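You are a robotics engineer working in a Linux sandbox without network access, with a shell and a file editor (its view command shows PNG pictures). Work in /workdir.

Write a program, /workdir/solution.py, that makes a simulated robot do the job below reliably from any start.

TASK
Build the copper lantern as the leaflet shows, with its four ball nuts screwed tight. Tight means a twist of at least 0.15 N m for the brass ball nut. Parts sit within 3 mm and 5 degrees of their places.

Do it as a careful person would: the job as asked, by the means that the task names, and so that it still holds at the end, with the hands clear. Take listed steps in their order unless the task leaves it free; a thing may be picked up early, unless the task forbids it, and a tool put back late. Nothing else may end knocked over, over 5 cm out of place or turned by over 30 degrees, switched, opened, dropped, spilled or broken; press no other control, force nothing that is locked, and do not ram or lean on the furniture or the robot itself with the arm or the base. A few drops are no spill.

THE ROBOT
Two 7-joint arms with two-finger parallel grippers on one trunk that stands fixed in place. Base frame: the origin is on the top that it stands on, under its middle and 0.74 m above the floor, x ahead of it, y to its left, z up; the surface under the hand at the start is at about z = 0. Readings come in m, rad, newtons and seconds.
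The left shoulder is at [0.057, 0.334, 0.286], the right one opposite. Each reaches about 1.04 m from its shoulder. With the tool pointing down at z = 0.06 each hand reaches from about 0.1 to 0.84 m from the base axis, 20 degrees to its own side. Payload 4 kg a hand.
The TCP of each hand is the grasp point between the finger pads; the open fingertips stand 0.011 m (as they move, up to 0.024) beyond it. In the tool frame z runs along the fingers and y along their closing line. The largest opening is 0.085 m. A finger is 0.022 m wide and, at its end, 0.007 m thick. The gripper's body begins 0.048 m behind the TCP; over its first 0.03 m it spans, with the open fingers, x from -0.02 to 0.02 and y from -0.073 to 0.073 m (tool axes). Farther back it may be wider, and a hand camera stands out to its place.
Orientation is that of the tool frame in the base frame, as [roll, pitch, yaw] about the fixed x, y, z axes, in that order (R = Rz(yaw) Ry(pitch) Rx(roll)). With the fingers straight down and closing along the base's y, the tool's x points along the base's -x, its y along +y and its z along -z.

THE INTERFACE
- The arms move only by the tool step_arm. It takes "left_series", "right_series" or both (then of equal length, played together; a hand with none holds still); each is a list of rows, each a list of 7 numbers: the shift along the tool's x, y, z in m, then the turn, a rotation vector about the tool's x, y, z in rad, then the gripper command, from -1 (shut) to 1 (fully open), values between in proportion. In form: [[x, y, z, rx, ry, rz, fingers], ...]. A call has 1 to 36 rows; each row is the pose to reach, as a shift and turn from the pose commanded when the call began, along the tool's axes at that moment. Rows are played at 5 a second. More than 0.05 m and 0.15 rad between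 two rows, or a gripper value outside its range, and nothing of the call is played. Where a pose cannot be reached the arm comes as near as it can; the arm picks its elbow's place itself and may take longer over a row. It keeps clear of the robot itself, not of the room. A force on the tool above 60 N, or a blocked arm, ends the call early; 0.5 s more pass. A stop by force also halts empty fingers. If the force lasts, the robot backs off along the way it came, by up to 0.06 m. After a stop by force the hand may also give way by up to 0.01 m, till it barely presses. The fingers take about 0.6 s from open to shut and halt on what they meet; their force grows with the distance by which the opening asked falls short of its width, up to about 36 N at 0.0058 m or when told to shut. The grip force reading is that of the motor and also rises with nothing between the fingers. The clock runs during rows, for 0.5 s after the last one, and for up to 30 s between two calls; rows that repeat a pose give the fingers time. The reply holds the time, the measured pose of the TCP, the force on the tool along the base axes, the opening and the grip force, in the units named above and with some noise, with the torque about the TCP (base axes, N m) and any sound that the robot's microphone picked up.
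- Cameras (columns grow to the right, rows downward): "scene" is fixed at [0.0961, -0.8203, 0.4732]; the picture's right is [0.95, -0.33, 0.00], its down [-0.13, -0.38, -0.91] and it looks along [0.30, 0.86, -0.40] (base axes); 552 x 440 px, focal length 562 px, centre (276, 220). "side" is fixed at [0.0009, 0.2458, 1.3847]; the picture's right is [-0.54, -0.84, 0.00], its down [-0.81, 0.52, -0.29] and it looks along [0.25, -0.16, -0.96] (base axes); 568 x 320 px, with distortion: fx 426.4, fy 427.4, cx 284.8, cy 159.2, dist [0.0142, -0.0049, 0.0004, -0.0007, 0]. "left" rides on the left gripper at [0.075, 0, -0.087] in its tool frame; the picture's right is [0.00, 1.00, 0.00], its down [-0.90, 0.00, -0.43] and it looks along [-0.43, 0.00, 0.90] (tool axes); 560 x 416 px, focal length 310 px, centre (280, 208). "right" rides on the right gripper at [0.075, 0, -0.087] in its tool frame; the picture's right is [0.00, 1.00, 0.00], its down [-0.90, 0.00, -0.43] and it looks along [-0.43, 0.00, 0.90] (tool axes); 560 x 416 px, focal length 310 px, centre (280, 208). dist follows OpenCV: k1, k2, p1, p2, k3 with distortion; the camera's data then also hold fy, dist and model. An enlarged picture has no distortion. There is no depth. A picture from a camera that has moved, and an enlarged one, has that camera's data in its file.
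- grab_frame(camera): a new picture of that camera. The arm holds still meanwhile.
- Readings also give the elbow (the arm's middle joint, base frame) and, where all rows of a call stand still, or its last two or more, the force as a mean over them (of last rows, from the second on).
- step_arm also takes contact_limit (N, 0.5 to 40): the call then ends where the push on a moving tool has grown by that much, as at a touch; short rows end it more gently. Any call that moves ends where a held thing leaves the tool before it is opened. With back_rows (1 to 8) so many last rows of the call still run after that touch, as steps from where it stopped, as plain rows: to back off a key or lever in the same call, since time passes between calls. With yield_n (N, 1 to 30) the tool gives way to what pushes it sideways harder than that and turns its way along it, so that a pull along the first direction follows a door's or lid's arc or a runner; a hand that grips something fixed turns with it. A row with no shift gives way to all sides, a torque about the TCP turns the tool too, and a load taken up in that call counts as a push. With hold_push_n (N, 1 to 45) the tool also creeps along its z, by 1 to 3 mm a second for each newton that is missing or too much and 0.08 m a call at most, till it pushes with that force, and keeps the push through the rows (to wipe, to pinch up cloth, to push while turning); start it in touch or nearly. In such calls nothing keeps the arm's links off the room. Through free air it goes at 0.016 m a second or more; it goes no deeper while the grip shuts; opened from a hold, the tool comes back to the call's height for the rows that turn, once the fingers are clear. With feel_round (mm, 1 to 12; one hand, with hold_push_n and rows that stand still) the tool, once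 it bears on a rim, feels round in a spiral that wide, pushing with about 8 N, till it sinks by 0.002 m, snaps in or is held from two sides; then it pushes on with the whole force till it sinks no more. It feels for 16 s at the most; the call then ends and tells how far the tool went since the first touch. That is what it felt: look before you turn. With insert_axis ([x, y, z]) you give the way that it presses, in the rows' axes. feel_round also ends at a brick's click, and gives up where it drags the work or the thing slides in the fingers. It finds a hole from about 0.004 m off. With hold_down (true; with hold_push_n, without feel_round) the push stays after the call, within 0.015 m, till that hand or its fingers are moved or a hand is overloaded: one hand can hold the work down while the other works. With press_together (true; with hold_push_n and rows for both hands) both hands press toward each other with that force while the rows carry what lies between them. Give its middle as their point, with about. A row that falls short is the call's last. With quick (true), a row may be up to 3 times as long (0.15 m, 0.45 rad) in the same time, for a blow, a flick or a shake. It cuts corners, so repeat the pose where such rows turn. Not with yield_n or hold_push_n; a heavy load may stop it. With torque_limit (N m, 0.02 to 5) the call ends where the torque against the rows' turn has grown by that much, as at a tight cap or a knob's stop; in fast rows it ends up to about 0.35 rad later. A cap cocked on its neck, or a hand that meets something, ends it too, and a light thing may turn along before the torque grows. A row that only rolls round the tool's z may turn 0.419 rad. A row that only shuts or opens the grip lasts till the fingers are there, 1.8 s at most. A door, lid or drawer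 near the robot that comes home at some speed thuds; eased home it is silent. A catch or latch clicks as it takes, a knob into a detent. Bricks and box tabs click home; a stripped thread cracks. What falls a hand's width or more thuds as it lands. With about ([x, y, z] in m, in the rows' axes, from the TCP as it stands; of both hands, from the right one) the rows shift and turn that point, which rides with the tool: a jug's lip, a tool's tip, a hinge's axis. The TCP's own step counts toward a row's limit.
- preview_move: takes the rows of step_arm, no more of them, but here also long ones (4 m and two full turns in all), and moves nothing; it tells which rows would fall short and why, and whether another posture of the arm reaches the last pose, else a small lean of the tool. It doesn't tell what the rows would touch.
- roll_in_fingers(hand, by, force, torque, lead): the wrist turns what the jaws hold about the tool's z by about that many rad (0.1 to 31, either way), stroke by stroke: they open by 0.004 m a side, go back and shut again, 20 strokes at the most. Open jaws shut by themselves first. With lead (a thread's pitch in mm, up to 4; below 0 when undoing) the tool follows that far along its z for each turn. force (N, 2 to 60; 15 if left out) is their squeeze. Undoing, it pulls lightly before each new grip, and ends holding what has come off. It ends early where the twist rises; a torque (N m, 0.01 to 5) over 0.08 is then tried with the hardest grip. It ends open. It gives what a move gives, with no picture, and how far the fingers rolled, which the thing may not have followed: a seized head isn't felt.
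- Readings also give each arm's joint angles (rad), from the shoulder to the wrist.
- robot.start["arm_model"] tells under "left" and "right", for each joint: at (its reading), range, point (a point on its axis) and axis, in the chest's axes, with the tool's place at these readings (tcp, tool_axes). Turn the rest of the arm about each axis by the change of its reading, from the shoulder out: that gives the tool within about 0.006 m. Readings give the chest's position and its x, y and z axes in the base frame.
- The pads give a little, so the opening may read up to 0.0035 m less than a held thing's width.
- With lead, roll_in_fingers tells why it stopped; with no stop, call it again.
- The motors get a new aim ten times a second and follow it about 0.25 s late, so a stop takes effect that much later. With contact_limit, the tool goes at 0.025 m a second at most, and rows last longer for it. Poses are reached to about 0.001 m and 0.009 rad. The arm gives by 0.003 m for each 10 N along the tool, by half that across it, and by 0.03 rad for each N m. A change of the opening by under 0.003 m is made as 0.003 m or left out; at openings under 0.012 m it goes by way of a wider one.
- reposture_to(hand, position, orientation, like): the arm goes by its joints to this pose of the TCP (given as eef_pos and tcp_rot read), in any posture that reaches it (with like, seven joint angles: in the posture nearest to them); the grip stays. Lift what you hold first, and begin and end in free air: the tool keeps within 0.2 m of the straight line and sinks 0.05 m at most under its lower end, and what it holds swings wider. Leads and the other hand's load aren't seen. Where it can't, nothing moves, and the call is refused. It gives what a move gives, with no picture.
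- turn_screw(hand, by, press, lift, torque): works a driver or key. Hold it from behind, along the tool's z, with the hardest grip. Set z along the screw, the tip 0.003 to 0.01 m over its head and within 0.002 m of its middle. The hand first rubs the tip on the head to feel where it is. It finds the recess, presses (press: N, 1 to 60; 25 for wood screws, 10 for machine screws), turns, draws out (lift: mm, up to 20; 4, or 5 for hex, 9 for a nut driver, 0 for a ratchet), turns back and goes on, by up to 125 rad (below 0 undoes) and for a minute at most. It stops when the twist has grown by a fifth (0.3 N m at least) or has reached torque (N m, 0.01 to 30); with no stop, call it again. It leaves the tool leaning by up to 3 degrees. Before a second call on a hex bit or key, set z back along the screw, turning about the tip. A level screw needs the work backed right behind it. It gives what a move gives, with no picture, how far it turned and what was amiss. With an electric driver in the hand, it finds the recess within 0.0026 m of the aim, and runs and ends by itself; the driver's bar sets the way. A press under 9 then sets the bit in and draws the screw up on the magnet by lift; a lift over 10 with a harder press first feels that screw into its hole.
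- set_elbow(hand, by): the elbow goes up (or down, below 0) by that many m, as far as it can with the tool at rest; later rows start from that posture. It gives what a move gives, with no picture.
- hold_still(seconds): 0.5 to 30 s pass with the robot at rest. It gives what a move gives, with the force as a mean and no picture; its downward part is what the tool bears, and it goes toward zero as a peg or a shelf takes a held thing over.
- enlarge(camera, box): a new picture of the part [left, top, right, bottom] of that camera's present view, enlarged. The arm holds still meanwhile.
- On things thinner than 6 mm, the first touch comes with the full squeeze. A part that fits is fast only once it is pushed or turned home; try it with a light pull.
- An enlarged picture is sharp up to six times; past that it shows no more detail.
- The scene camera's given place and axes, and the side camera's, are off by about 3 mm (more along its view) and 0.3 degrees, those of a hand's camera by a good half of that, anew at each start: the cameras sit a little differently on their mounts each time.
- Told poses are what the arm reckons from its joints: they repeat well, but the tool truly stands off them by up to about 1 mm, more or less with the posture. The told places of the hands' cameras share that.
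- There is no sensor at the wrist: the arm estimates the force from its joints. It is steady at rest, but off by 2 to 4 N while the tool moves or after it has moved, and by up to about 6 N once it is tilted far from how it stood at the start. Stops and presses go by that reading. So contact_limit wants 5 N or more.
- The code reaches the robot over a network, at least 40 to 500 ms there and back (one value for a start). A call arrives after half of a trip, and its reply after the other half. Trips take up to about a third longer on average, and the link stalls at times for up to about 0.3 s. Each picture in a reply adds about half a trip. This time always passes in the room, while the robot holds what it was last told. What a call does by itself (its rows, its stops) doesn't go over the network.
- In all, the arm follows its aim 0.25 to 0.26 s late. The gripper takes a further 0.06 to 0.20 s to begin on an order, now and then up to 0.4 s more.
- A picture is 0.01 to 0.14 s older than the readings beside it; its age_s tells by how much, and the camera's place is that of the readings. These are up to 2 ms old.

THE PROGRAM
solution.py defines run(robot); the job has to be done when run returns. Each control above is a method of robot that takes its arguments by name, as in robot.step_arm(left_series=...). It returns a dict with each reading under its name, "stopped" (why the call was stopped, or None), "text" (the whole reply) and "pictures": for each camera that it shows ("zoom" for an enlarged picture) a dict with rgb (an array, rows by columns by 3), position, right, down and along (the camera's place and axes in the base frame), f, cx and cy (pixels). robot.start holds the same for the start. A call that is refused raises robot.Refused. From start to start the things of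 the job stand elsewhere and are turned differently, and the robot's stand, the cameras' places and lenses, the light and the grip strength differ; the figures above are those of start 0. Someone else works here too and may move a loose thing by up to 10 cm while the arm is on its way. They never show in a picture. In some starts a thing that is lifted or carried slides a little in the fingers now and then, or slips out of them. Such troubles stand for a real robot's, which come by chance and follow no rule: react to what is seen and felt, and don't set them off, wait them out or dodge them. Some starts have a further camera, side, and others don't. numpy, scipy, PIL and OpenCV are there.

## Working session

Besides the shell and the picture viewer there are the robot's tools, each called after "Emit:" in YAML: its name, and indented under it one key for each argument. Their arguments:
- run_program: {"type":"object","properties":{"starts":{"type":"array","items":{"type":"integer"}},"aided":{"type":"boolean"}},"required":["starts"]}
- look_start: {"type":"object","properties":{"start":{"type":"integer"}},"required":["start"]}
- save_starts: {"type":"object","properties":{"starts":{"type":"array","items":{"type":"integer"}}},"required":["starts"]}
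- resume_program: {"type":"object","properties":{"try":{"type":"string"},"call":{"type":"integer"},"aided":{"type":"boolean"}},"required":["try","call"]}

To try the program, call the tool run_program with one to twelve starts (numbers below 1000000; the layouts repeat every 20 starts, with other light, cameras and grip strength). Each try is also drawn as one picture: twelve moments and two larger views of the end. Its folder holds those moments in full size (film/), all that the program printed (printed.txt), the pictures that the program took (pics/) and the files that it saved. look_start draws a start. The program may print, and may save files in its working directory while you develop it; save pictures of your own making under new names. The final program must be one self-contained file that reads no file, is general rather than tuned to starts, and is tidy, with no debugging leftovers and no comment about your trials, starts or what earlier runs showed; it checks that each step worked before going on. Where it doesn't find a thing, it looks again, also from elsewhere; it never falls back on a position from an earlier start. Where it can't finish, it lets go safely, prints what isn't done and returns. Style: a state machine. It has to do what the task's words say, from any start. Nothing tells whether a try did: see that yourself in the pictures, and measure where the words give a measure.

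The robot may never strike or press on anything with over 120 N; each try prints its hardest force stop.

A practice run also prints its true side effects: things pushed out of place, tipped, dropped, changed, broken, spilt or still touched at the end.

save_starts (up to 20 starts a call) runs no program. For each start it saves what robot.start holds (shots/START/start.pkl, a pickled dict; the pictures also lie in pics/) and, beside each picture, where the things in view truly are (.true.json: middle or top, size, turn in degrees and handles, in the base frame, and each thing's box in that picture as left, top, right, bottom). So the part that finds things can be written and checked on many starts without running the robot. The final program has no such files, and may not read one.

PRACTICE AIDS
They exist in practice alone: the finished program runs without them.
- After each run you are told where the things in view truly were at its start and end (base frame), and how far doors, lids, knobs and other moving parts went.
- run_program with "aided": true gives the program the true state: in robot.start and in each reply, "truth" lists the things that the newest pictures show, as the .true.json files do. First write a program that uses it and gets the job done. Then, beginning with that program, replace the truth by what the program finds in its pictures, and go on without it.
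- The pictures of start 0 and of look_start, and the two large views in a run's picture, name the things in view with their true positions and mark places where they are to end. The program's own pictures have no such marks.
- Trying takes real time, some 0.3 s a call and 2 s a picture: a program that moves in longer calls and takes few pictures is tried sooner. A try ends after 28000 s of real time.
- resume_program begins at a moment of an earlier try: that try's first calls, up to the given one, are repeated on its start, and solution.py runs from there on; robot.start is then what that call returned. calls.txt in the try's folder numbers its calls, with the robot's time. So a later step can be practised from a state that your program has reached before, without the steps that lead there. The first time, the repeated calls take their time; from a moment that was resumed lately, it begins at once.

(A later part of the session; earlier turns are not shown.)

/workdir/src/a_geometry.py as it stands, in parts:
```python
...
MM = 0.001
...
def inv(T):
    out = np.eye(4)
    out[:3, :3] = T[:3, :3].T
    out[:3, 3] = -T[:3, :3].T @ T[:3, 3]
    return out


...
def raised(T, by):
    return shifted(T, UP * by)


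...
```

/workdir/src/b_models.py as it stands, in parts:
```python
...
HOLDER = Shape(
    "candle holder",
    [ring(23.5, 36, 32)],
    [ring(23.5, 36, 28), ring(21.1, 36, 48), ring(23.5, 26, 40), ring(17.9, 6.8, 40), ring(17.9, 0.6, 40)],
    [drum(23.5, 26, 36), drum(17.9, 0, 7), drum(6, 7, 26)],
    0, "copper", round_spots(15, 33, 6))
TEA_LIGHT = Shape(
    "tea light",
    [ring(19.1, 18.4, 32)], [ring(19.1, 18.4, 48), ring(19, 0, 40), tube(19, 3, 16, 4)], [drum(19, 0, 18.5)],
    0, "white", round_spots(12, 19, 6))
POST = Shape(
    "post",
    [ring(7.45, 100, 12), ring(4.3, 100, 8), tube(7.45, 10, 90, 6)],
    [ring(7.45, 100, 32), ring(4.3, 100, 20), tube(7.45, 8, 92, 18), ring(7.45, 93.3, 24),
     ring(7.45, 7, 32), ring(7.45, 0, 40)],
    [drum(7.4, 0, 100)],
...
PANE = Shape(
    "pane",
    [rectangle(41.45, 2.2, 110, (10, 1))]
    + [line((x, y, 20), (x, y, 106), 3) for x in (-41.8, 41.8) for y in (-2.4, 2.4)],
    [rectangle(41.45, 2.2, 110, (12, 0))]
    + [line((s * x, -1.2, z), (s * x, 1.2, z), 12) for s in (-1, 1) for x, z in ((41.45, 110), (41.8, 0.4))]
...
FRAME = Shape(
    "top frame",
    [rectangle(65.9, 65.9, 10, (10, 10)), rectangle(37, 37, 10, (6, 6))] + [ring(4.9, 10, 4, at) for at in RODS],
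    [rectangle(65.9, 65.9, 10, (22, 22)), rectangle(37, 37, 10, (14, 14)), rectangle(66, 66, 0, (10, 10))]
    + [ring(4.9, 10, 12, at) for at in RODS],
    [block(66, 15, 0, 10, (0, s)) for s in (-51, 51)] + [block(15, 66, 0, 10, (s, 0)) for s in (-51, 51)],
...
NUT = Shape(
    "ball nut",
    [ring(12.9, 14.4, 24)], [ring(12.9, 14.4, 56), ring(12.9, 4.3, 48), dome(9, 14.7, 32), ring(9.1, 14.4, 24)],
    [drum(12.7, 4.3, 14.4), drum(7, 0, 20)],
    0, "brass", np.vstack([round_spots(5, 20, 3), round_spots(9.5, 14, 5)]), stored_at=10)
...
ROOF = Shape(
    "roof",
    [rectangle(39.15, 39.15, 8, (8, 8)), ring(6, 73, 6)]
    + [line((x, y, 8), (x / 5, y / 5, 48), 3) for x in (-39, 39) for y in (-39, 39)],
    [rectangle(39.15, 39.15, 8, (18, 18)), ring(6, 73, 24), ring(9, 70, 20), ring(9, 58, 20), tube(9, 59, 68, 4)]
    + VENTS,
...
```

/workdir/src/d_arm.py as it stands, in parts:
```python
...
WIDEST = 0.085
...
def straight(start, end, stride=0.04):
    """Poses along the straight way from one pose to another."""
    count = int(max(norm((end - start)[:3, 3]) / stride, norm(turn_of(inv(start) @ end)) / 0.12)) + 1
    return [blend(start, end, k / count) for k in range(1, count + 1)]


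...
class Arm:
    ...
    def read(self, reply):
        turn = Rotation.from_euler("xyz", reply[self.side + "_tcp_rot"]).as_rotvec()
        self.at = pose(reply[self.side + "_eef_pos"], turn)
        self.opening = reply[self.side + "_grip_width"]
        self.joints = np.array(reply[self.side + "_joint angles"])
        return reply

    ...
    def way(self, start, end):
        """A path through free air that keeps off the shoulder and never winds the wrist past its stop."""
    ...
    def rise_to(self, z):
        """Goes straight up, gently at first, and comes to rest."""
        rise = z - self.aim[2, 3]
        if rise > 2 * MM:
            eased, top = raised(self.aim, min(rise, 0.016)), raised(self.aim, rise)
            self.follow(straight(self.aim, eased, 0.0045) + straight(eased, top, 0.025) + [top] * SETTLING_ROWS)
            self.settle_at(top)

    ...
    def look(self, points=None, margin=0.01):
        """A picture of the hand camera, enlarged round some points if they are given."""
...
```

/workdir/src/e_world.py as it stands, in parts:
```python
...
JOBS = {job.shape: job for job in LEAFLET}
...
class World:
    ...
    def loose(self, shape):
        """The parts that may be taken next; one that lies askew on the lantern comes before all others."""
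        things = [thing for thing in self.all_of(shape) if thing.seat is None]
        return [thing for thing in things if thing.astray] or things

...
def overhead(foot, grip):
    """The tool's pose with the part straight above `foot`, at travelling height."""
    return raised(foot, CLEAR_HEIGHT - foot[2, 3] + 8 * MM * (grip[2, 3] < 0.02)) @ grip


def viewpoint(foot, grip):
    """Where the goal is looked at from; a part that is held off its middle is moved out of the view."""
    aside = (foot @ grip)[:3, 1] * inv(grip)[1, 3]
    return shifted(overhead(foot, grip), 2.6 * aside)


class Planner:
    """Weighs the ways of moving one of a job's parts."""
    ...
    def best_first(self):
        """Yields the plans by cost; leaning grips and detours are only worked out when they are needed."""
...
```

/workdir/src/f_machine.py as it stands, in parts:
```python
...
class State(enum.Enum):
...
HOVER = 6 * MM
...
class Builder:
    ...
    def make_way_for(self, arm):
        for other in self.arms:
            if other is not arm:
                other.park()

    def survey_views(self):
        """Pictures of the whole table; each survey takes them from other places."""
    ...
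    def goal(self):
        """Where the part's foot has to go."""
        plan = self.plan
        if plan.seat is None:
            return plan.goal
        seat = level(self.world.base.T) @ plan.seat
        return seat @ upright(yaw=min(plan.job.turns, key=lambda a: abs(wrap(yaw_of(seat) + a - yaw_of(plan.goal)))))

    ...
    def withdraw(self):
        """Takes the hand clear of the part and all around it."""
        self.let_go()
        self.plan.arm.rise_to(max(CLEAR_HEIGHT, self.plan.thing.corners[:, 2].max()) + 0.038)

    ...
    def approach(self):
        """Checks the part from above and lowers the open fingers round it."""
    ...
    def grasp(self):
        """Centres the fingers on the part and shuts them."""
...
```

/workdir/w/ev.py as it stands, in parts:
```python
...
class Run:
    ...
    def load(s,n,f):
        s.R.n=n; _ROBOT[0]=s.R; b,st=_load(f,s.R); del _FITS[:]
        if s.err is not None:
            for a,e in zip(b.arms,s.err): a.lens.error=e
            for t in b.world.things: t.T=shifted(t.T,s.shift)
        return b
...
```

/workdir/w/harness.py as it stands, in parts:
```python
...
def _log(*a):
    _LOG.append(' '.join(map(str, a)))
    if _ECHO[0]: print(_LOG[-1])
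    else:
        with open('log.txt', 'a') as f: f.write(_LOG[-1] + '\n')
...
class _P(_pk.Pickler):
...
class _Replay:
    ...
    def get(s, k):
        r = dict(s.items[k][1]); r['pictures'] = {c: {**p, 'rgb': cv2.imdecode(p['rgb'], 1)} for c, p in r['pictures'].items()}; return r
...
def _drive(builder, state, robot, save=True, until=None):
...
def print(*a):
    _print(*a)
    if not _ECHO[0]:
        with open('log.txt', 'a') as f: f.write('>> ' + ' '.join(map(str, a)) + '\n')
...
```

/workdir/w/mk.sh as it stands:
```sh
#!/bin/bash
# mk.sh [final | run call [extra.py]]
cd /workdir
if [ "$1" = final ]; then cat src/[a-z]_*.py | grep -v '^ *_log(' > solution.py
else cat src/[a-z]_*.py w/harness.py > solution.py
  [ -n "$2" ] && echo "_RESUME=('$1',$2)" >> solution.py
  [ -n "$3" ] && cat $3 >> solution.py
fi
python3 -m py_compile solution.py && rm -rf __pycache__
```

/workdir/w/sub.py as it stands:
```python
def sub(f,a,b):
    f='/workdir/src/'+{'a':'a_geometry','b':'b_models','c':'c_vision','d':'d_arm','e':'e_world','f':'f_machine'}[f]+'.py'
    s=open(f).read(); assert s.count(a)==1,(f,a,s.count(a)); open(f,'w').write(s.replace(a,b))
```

```bash
cd /workdir; cat w/lg.py w/rd.py w/st.py w/pic.py w/t_plan.py; ls runs/020_start52 runs/020_start52/film; grep -v "^ " runs/020_start52/printed.txt | head -50
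```

```text
"""lg.py run first last: compact log with the truth of moved things"""
import sys,re,pickle,numpy as np
run,a,b=sys.argv[1],int(sys.argv[2]),int(sys.argv[3]); pat=sys.argv[4] if len(sys.argv)>4 else None
tr={}; f=open('/workdir/runs/'+run+'/rec.pkl','rb'); last={}
try:
    while True:
        k,name,r=pickle.load(f)
        if r.get('truth') and r['pictures']: tr[k]=r['truth']
except EOFError: pass
known=[]; news={}
for k in sorted(tr):
    things=tr[k] if isinstance(tr[k],list) else tr[k].get('things',[])
    for t in things:
        c=np.array(t['centre'])*1e3; key=np.r_[c,t.get('tilt',0)]
        if not any(n==t['name'] and np.abs(key-q).max()<1.5 for n,q in known):
            known.append((t['name'],key))
            if k>40: news.setdefault(k,[]).append('%s(%d,%d,%d y%d t%d)'%(t['name'].split()[-1],*np.round(c),t.get('yaw',0),t.get('tilt',0)))
n=0; out=[]
for l in open('/workdir/runs/'+run+'/log.txt'):
    m=re.match(r'\s*#(\d+)',l)
    if m: n=int(m.group(1))
    if not a<=n<=b: continue
    l=re.sub(r' +',' ',l.rstrip()).replace('[ ','[').replace(' ]',']').replace('locate ','l ').replace('step_arm: stopped in ','').replace('the force on the tool changed by as much as was asked','touch').replace('the twist at the wrist rose to the torque asked for','TORQUE')
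    l=re.sub(r'(\d+\.\d)\d(?=[ \]])',r'\1',l) if ' d ' not in l else l.split(' d ')[0]+' '+re.sub(r'(\d+\.\d)\d*',r'\1',l.split(' d ')[1].split('] [')[0])+'] ['+re.sub(r'\.\d*','',l.split('] [')[1])
    if m and n in news and ('l ' in l or 'fit' in l): l+='  TRUE '+' '.join(news.pop(n))
    if pat is None or re.search(pat,l): out.append(l[:260])
print('\n'.join(out))
import pickle,numpy as np,sys
f=open('../runs/%s/rec.pkl'%sys.argv[1],'rb'); a,b=int(sys.argv[2]),int(sys.argv[3]); s=sys.argv[4]; kind=sys.argv[5] if len(sys.argv)>5 else None
try:
    while True:
        k,name,r=pickle.load(f)
        if a<=k<=b:
            print(k,name,*[r[x] for x in ('clock',s+'_eef_pos',s+'_grip_width',s+'_grasp_force',s+'_ft_force','stopped') if r.get(x) is not None],*([[(t['centre'],t['tilt']) for t in r.get('truth') or [] if kind in t['name']]] if kind and r['pictures'] else []))
except EOFError: pass
"""margins from the logs of a batch"""
import sys,re,glob,numpy as np,collections
S=collections.defaultdict(list); T=collections.defaultdict(list); O=collections.defaultdict(list); C=[]
for f in sorted(sum((glob.glob('/workdir/runs/%s*/log.txt'%a) for a in sys.argv[1:]),[])):
    run=f.split('/')[-2]; st=part=None; k=0
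    for l in open(f):
        m=re.match(r'#(\d+) t=\d+ (\w+) ?(.*)',l)
        if m:
            st=m[2]; n=m[1]; k=0
            if st=='APPROACH':
                q=re.match(r'(.*) (left|right) cost (\S+) lean (\S+) (staging)?',m[3]); part=q[1]
                if float(q[3])>4 or q[5] or abs(float(q[4]))>0: C.append('%s #%s %s'%(run,n,m[3]))
            continue
        m=re.match(r'\s+#(\d+) (fit|locate) (.*) ([\d.]+)/(\d+) d \[(.*?)\] \[(.*?)\]',l)
        if m and st!='SURVEY': S[st,part,k,m[3]].append((float(m[4]),int(m[5]),np.array(m[6].split(),float),run,m[1])); k+=1
        m=re.match(r'\s+touched (\w+) at (\S+)',l)
        if m: T[part].append((float(m[2]),run,n))
        m=re.match(r'\s+off \[(.*)\] (\S+)',l)
        if m: O[part].append((np.linalg.norm(np.array(m[1].split(),float)),float(m[2]),run,n))
for key,v in sorted(S.items(),key=lambda kv:(kv[0][1],kv[0][0],kv[0][2])):
    if key[0]=='CHECK' and key[2]>1 or key[0]=='ALIGN' and key[2]==1: continue
    v.sort(key=lambda x:x[0]); d=np.array([x[2] for x in v]); print(*key,'n',len(v),'min',' '.join('%.2f/%d(%s#%s)'%(x[0],x[1],x[3][9:],x[4]) for x in v[:2]),'med %.2f'%np.median([x[0] for x in v]),'maxd',np.abs(d).max(0).round(1))
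for p,v in T.items(): v.sort(); print('touch',p,v[0],'med',v[len(v)//2][0],v[-1])
for p,v in O.items(): v.sort(); print('off',p,'med %.1f'%v[len(v)//2][0],['%.1f t%.1f %s#%s'%(x[0],x[1],x[2][9:],x[3]) for x in v[-3:]])
print(*C,sep='\n')
import cv2,numpy as np,pickle,sys
from mont import mont
def pics(run):
    out={}; f=open('/workdir/runs/'+run+'/rec.pkl','rb')
    try:
        while True:
            k,name,r=pickle.load(f)
            for c,p in r['pictures'].items(): out[k]=p['rgb']
    except EOFError: return out
def get(P,spec):
    a=[int(x) for x in spec.split(',')]; im=cv2.imdecode(P[a[0]],1)[...,::-1].copy()
    if len(a)>1: x,y,w=a[1:]; im=cv2.resize(im[y:y+int(w*416/560),x:x+w],(560,416),interpolation=cv2.INTER_CUBIC)
    cv2.putText(im,spec,(3,14),0,.5,(0,255,255),1); return im
if __name__=='__main__':
    P=pics(sys.argv[1]); ims=[get(P,s) for s in sys.argv[3:]]; mont(ims,cols=min(len(ims),3 if float(sys.argv[2])>.75 else 4),scale=float(sys.argv[2]))
exec(open('ev.py').read())
for s in sys.argv[1:] or range(20):
    b=_load('world_%s.pkl'%s,None); W=b.world; W.room=W.room.astype(float); out=[]; t0=time.time()
    for job in LEAFLET:
        o=[]
        while W.free_seats(job):
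            pl=list(itertools.islice(Planner(W,b.arms,job).best_first(),1))
            if not pl: o.append('NONE'); th=W.loose(job.shape)[0]; th.seat=W.free_seats(job)[0]; th.T=W.base.T@th.seat; continue
            p=pl[0]; l=np.degrees(lean_of(p.grip)); o.append("%s%.0f%s%s"%(p.arm.side[0],p.cost,'/%.0f'%l if abs(l)>1 else '',''))
            if p.seat is None: o[-1]+='@'; p.thing.T=p.goal; p.thing.stagings+=1
            else: p.thing.seat=p.seat; p.thing.T=W.base.T@p.seat
        out.append(' '.join(o))
    print(s,' | '.join(out),'%.0fs'%(time.time()-t0))
runs/020_start52:
calls.txt
ck
film
film.png
log.txt
pics
printed.txt
rec.pkl
solution.py

runs/020_start52/film:
00_0s.png
01_45s.png
02_97s.png
03_182s.png
04_267s.png
05_371s.png
06_528s.png
07_734s.png
08_1033s.png
09_1209s.png
10_1429s.png
11_1615s.png
CARRY: left arm: stopped in row 4 (left hand): the held thing left the tool; the commanded pose is now the measured one
CHOOSE: no post was found
CHOOSE: no post was found
CHOOSE: no post was found
CHOOSE: no post was found
CHOOSE: no post was found
CHOOSE: no post was found
CHOOSE: no post was found
CHOOSE: no post was found
CHOOSE: no post was found
CHOOSE: no post was found
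CHOOSE: no post was found
CHOOSE: no post was found
CHOOSE: no post was found
CHOOSE: no post was found
CHOOSE: no post was found
CHOOSE: no post was found
CHOOSE: no post was found
CHOOSE: no post was found
CHOOSE: no post was found
CHOOSE: no post was found
CHOOSE: no post was found
Not done: 1 x post, 4 x pane, 1 x top frame, 4 x ball nut, 1 x roof
```

```bash
cd /workdir/w; cat > fallen.py <<'EOF'
import pickle,sys,numpy as np,re
for run in sys.argv[1:]:
    f=open('/workdir/runs/%s/rec.pkl'%run,'rb'); seen=set(); print('==',run)
    try:
        while True:
            k,name,r=pickle.load(f)
            if r.get('stopped') and 'left the tool' in r['stopped']: print(k,name,r['stopped'][:70],[ (s,r[s+'_eef_pos'],r[s+'_grip_width']) for s in ('left','right')], [l for l in r['text'].split('\n') if 'sound' in l or 'heard' in l])
            for t in (r.get('truth') or []) if r.get('pictures') else []:
                if t.get('tilt',0)>6:
                    key=(t['name'],tuple(np.round(t['centre'],2)))
                    if key not in seen: seen.add(key); print(k,{a:b for a,b in t.items() if a not in('box',)})
    except EOFError: pass
EOF
python3 fallen.py 020_start52 020_start34 020_start43 019_start43 020_start51 018_start32 | cut -c1-420; grep -l "left the tool" ../runs/01[5-9]*/log.txt ../runs/020*/log.txt
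```

```text
== 020_start52
150 step_arm stopped in row 4 (left hand): the held thing left the tool; the comman [('left', [0.3881, 0.0128, 0.2525], 0.0), ('right', [0.3301, -0.5497, 0.3803], 0.0636)] ['heard: thud']
155 {'name': 'copper post', 'centre': [0.402, 0.004, 0.007], 'size': [0.015, 0.015, 0.1], 'yaw': 11.0, 'tilt': 90, 'foot_top_z': [-0.002, 0.017]}
== 020_start34
448 step_arm stopped in row 10 (right hand): the held thing left the tool; the comm [('left', [0.3291, 0.5496, 0.3793], 0.0452), ('right', [0.1214, 0.1602, 0.1679], 0.0)] []
455 {'name': 'brass ball nut', 'centre': [0.129, 0.295, 0.013], 'size': [0.026, 0.026, 0.023], 'yaw': 62.0, 'tilt': 90, 'foot_top_z': [-0.001, 0.028]}
== 020_start43
365 step_arm stopped in row 14 (left hand): the held thing left the tool; the comma [('left', [0.4603, -0.0085, 0.201], 0.0), ('right', [0.33, -0.5498, 0.3804], 0.0209)] []
== 019_start43
185 {'name': 'copper post', 'centre': [0.213, -0.267, 0.194], 'size': [0.015, 0.015, 0.1], 'yaw': -82.0, 'tilt': 8, 'foot_top_z': [0.143, 0.245]}
186 step_arm stopped in row 1 (left hand): the held thing left the tool; the comman [('left', [0.2102, -0.2725, 0.2663], 0.0), ('right', [0.3304, -0.5498, 0.3803], 0.0308)] []
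190 {'name': 'copper post', 'centre': [0.178, -0.26, 0.007], 'size': [0.015, 0.015, 0.1], 'yaw': -8.0, 'tilt': 90, 'foot_top_z': [-0.002, 0.017]}
== 020_start51
83 step_arm stopped in row 7 (left hand): the held thing left the tool; the comman [('left', [0.2319, -0.0952, 0.2085], 0.0352), ('right', [0.3299, -0.5501, 0.3803], 0.0851)] ['heard: thud']
88 {'name': 'white tea light', 'centre': [0.233, -0.087, 0.01], 'size': [0.038, 0.038, 0.019], 'yaw': 0.0, 'tilt': 180, 'foot_top_z': [0.0, 0.019]}
117 {'name': 'white tea light', 'centre': [0.233, -0.088, 0.187], 'size': [0.038, 0.038, 0.019], 'yaw': 0.0, 'tilt': 180, 'foot_top_z': [0.177, 0.196]}
119 {'name': 'white tea light', 'centre': [0.198, 0.045, 0.186], 'size': [0.038, 0.038, 0.019], 'yaw': -7.0, 'tilt': 180, 'foot_top_z': [0.177, 0.196]}
123 {'name': 'white tea light', 'centre': [0.197, 0.046, 0.073], 'size': [0.038, 0.038, 0.019], 'yaw': -7.0, 'tilt': 180, 'foot_top_z': [0.064, 0.083]}
126 {'name': 'white tea light', 'centre': [0.197, 0.045, 0.057], 'size': [0.038, 0.038, 0.019], 'yaw': -7.0, 'tilt': 180, 'foot_top_z': [0.047, 0.067]}
449 step_arm stopped in row 8 (left hand): the held thing left the tool; the comman [('left', [0.1943, 0.4613, 0.1239], 0.0), ('right', [0.3293, -0.55, 0.3801], 0.0414)] []
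== 018_start32
422 {'name': 'brass ball nut', 'centre': [0.458, 0.037, 0.013], 'size': [0.026, 0.026, 0.023], 'yaw': 9.0, 'tilt': 90, 'foot_top_z': [-0.003, 0.029]}
../runs/019_start34/log.txt
../runs/019_start43/log.txt
../runs/020_start34/log.txt
../runs/020_start43/log.txt
../runs/020_start51/log.txt
../runs/020_start52/log.txt
```

View /workdir/runs/020_start43/film.png

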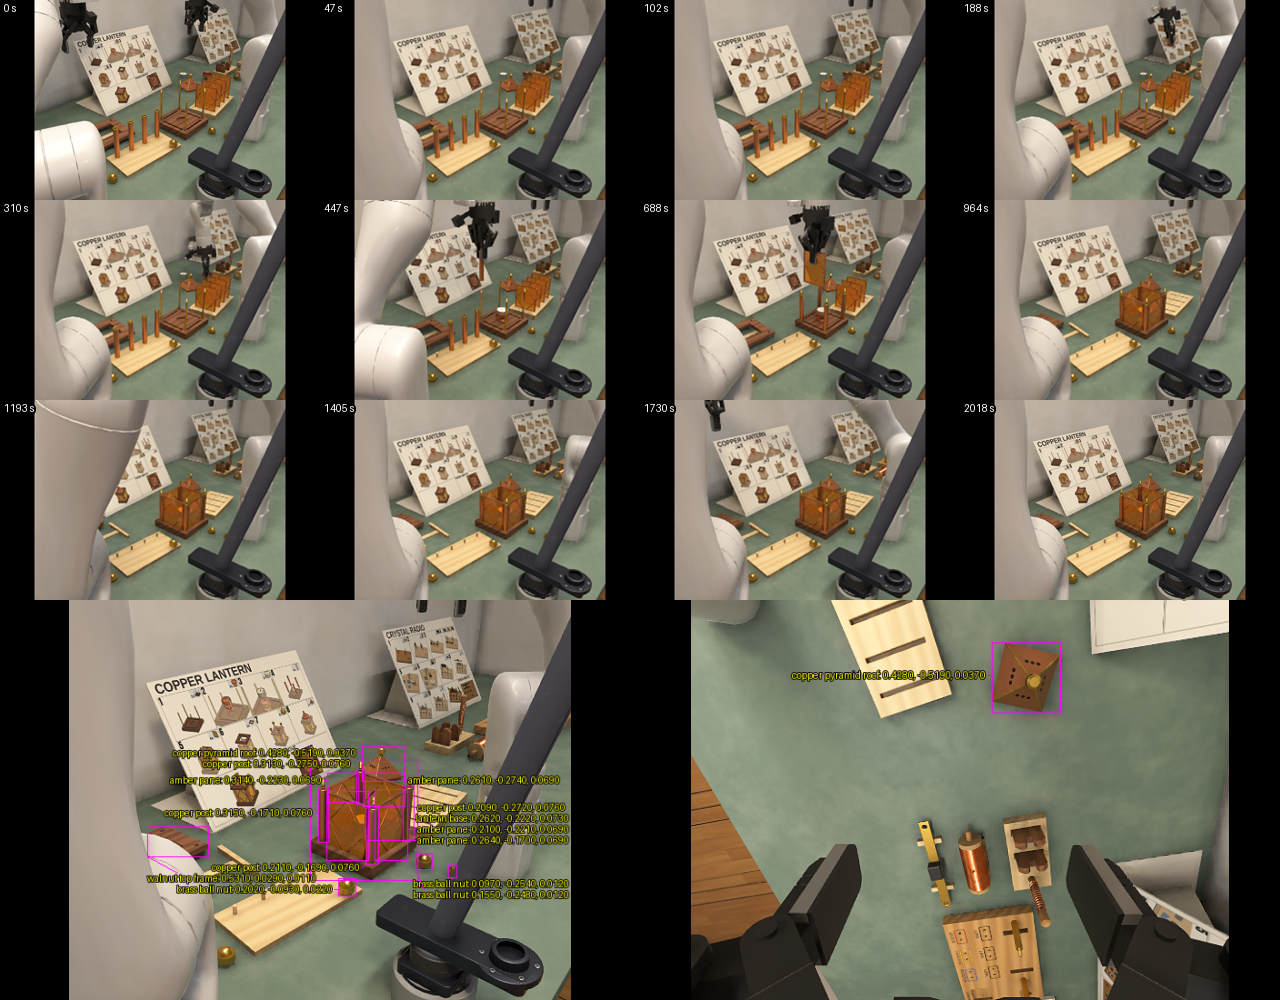

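```bash
cd /workdir/w; python3 - <<'EOF'
from sub import sub
sub('f','''        entered = min(HOVER + 4 * MM, drop)
        marks = [raised(arm.aim, -depth) for depth in (0, entered, max(drop - 4 * MM, entered), drop + 15 * MM)]
''','''        entered, beyond = min(HOVER + 4 * MM, drop), drop + (1.5 if plan.seat is None else 15) * MM
        marks = [raised(arm.aim, -depth) for depth in (0, entered, max(drop - 4 * MM, entered), beyond)]
''')
sub('f','''        if not touched:
            raise''','''        if not touched and plan.seat is not None:
            raise''')
EOF
cat > x_drop.py <<'EOF'
# practice only: drops parts on purpose, to see how they land
def _experiment(b, state, rec):
    _drive(b, state, rec, until=lambda b, s: s is State.CHOOSE)
    rng = np.random.default_rng(int(abs(rec.start['left_eef_pos'][0] * 1e4 + rec.start['right_eef_pos'][1] * 1e6)))
    rounds = [[POST, PANE, TEA_LIGHT, NUT], [FRAME, HOLDER, POST, NUT], [ROOF, PANE, NUT, POST]]
    for shapes in rounds:
        for shape in shapes:
            try:
                plan = next(Planner(b.world, b.arms, JOBS[shape]).best_first(), None) if b.world.loose(shape) else None
                if plan is None: continue
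                b.plan = plan; arm = plan.arm; b.make_way_for(arm); b.approach(); b.grasp()
                top = raised(arm.aim, overhead(plan.goal, plan.grip)[2, 3] - arm.aim[2, 3]); eased = raised(arm.aim, .016)
                if rng.random() < .5:
                    path = straight(arm.aim, eased, .0045) + straight(eased, top, .025); k = rng.integers(4, len(path)); kind = 'lift'
                else:
                    arm.rise_to(top[2, 3]); path = arm.way(arm.aim, viewpoint(b.goal(), plan.grip))[:30]; k = rng.integers(0, max(1, int(len(path) * .7))); kind = 'carry'
                path = path[:k + 4]; path += path[-1:] * 4
                rows = arm.rows(path)
                for r in rows[k:]: r[6] = min(1, 2 * (plan.job.width + .02) / WIDEST - 1)
                arm.read(rec.step_arm(**{arm.side + '_series': rows})); arm.aim = arm.at; arm.asked = WIDEST; b.held = None
                _log('DROP', shape.name, kind, k, 'from', plan.thing.T[:3, 3] * 1e3, 'at', (path[k] @ inv(plan.grip))[:3, 3] * 1e3, '#%d' % rec.n)
                b.world.things.remove(plan.thing); arm.rise_to(.33); arm.look()
            except Trouble as t:
                _log('skip', shape.name, t); b.withdraw()
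                if b.plan.thing in b.world.things: b.world.things.remove(b.plan.thing)
        _P(open('ck/%04d_SURVEY.pkl' % rec.n, 'wb')).dump((b, State.SURVEY)); _log('#%d SURVEY' % rec.n)
        b.survey_views()
EOF
./mk.sh "" "" w/x_drop.py
```

```text
(no output)
```

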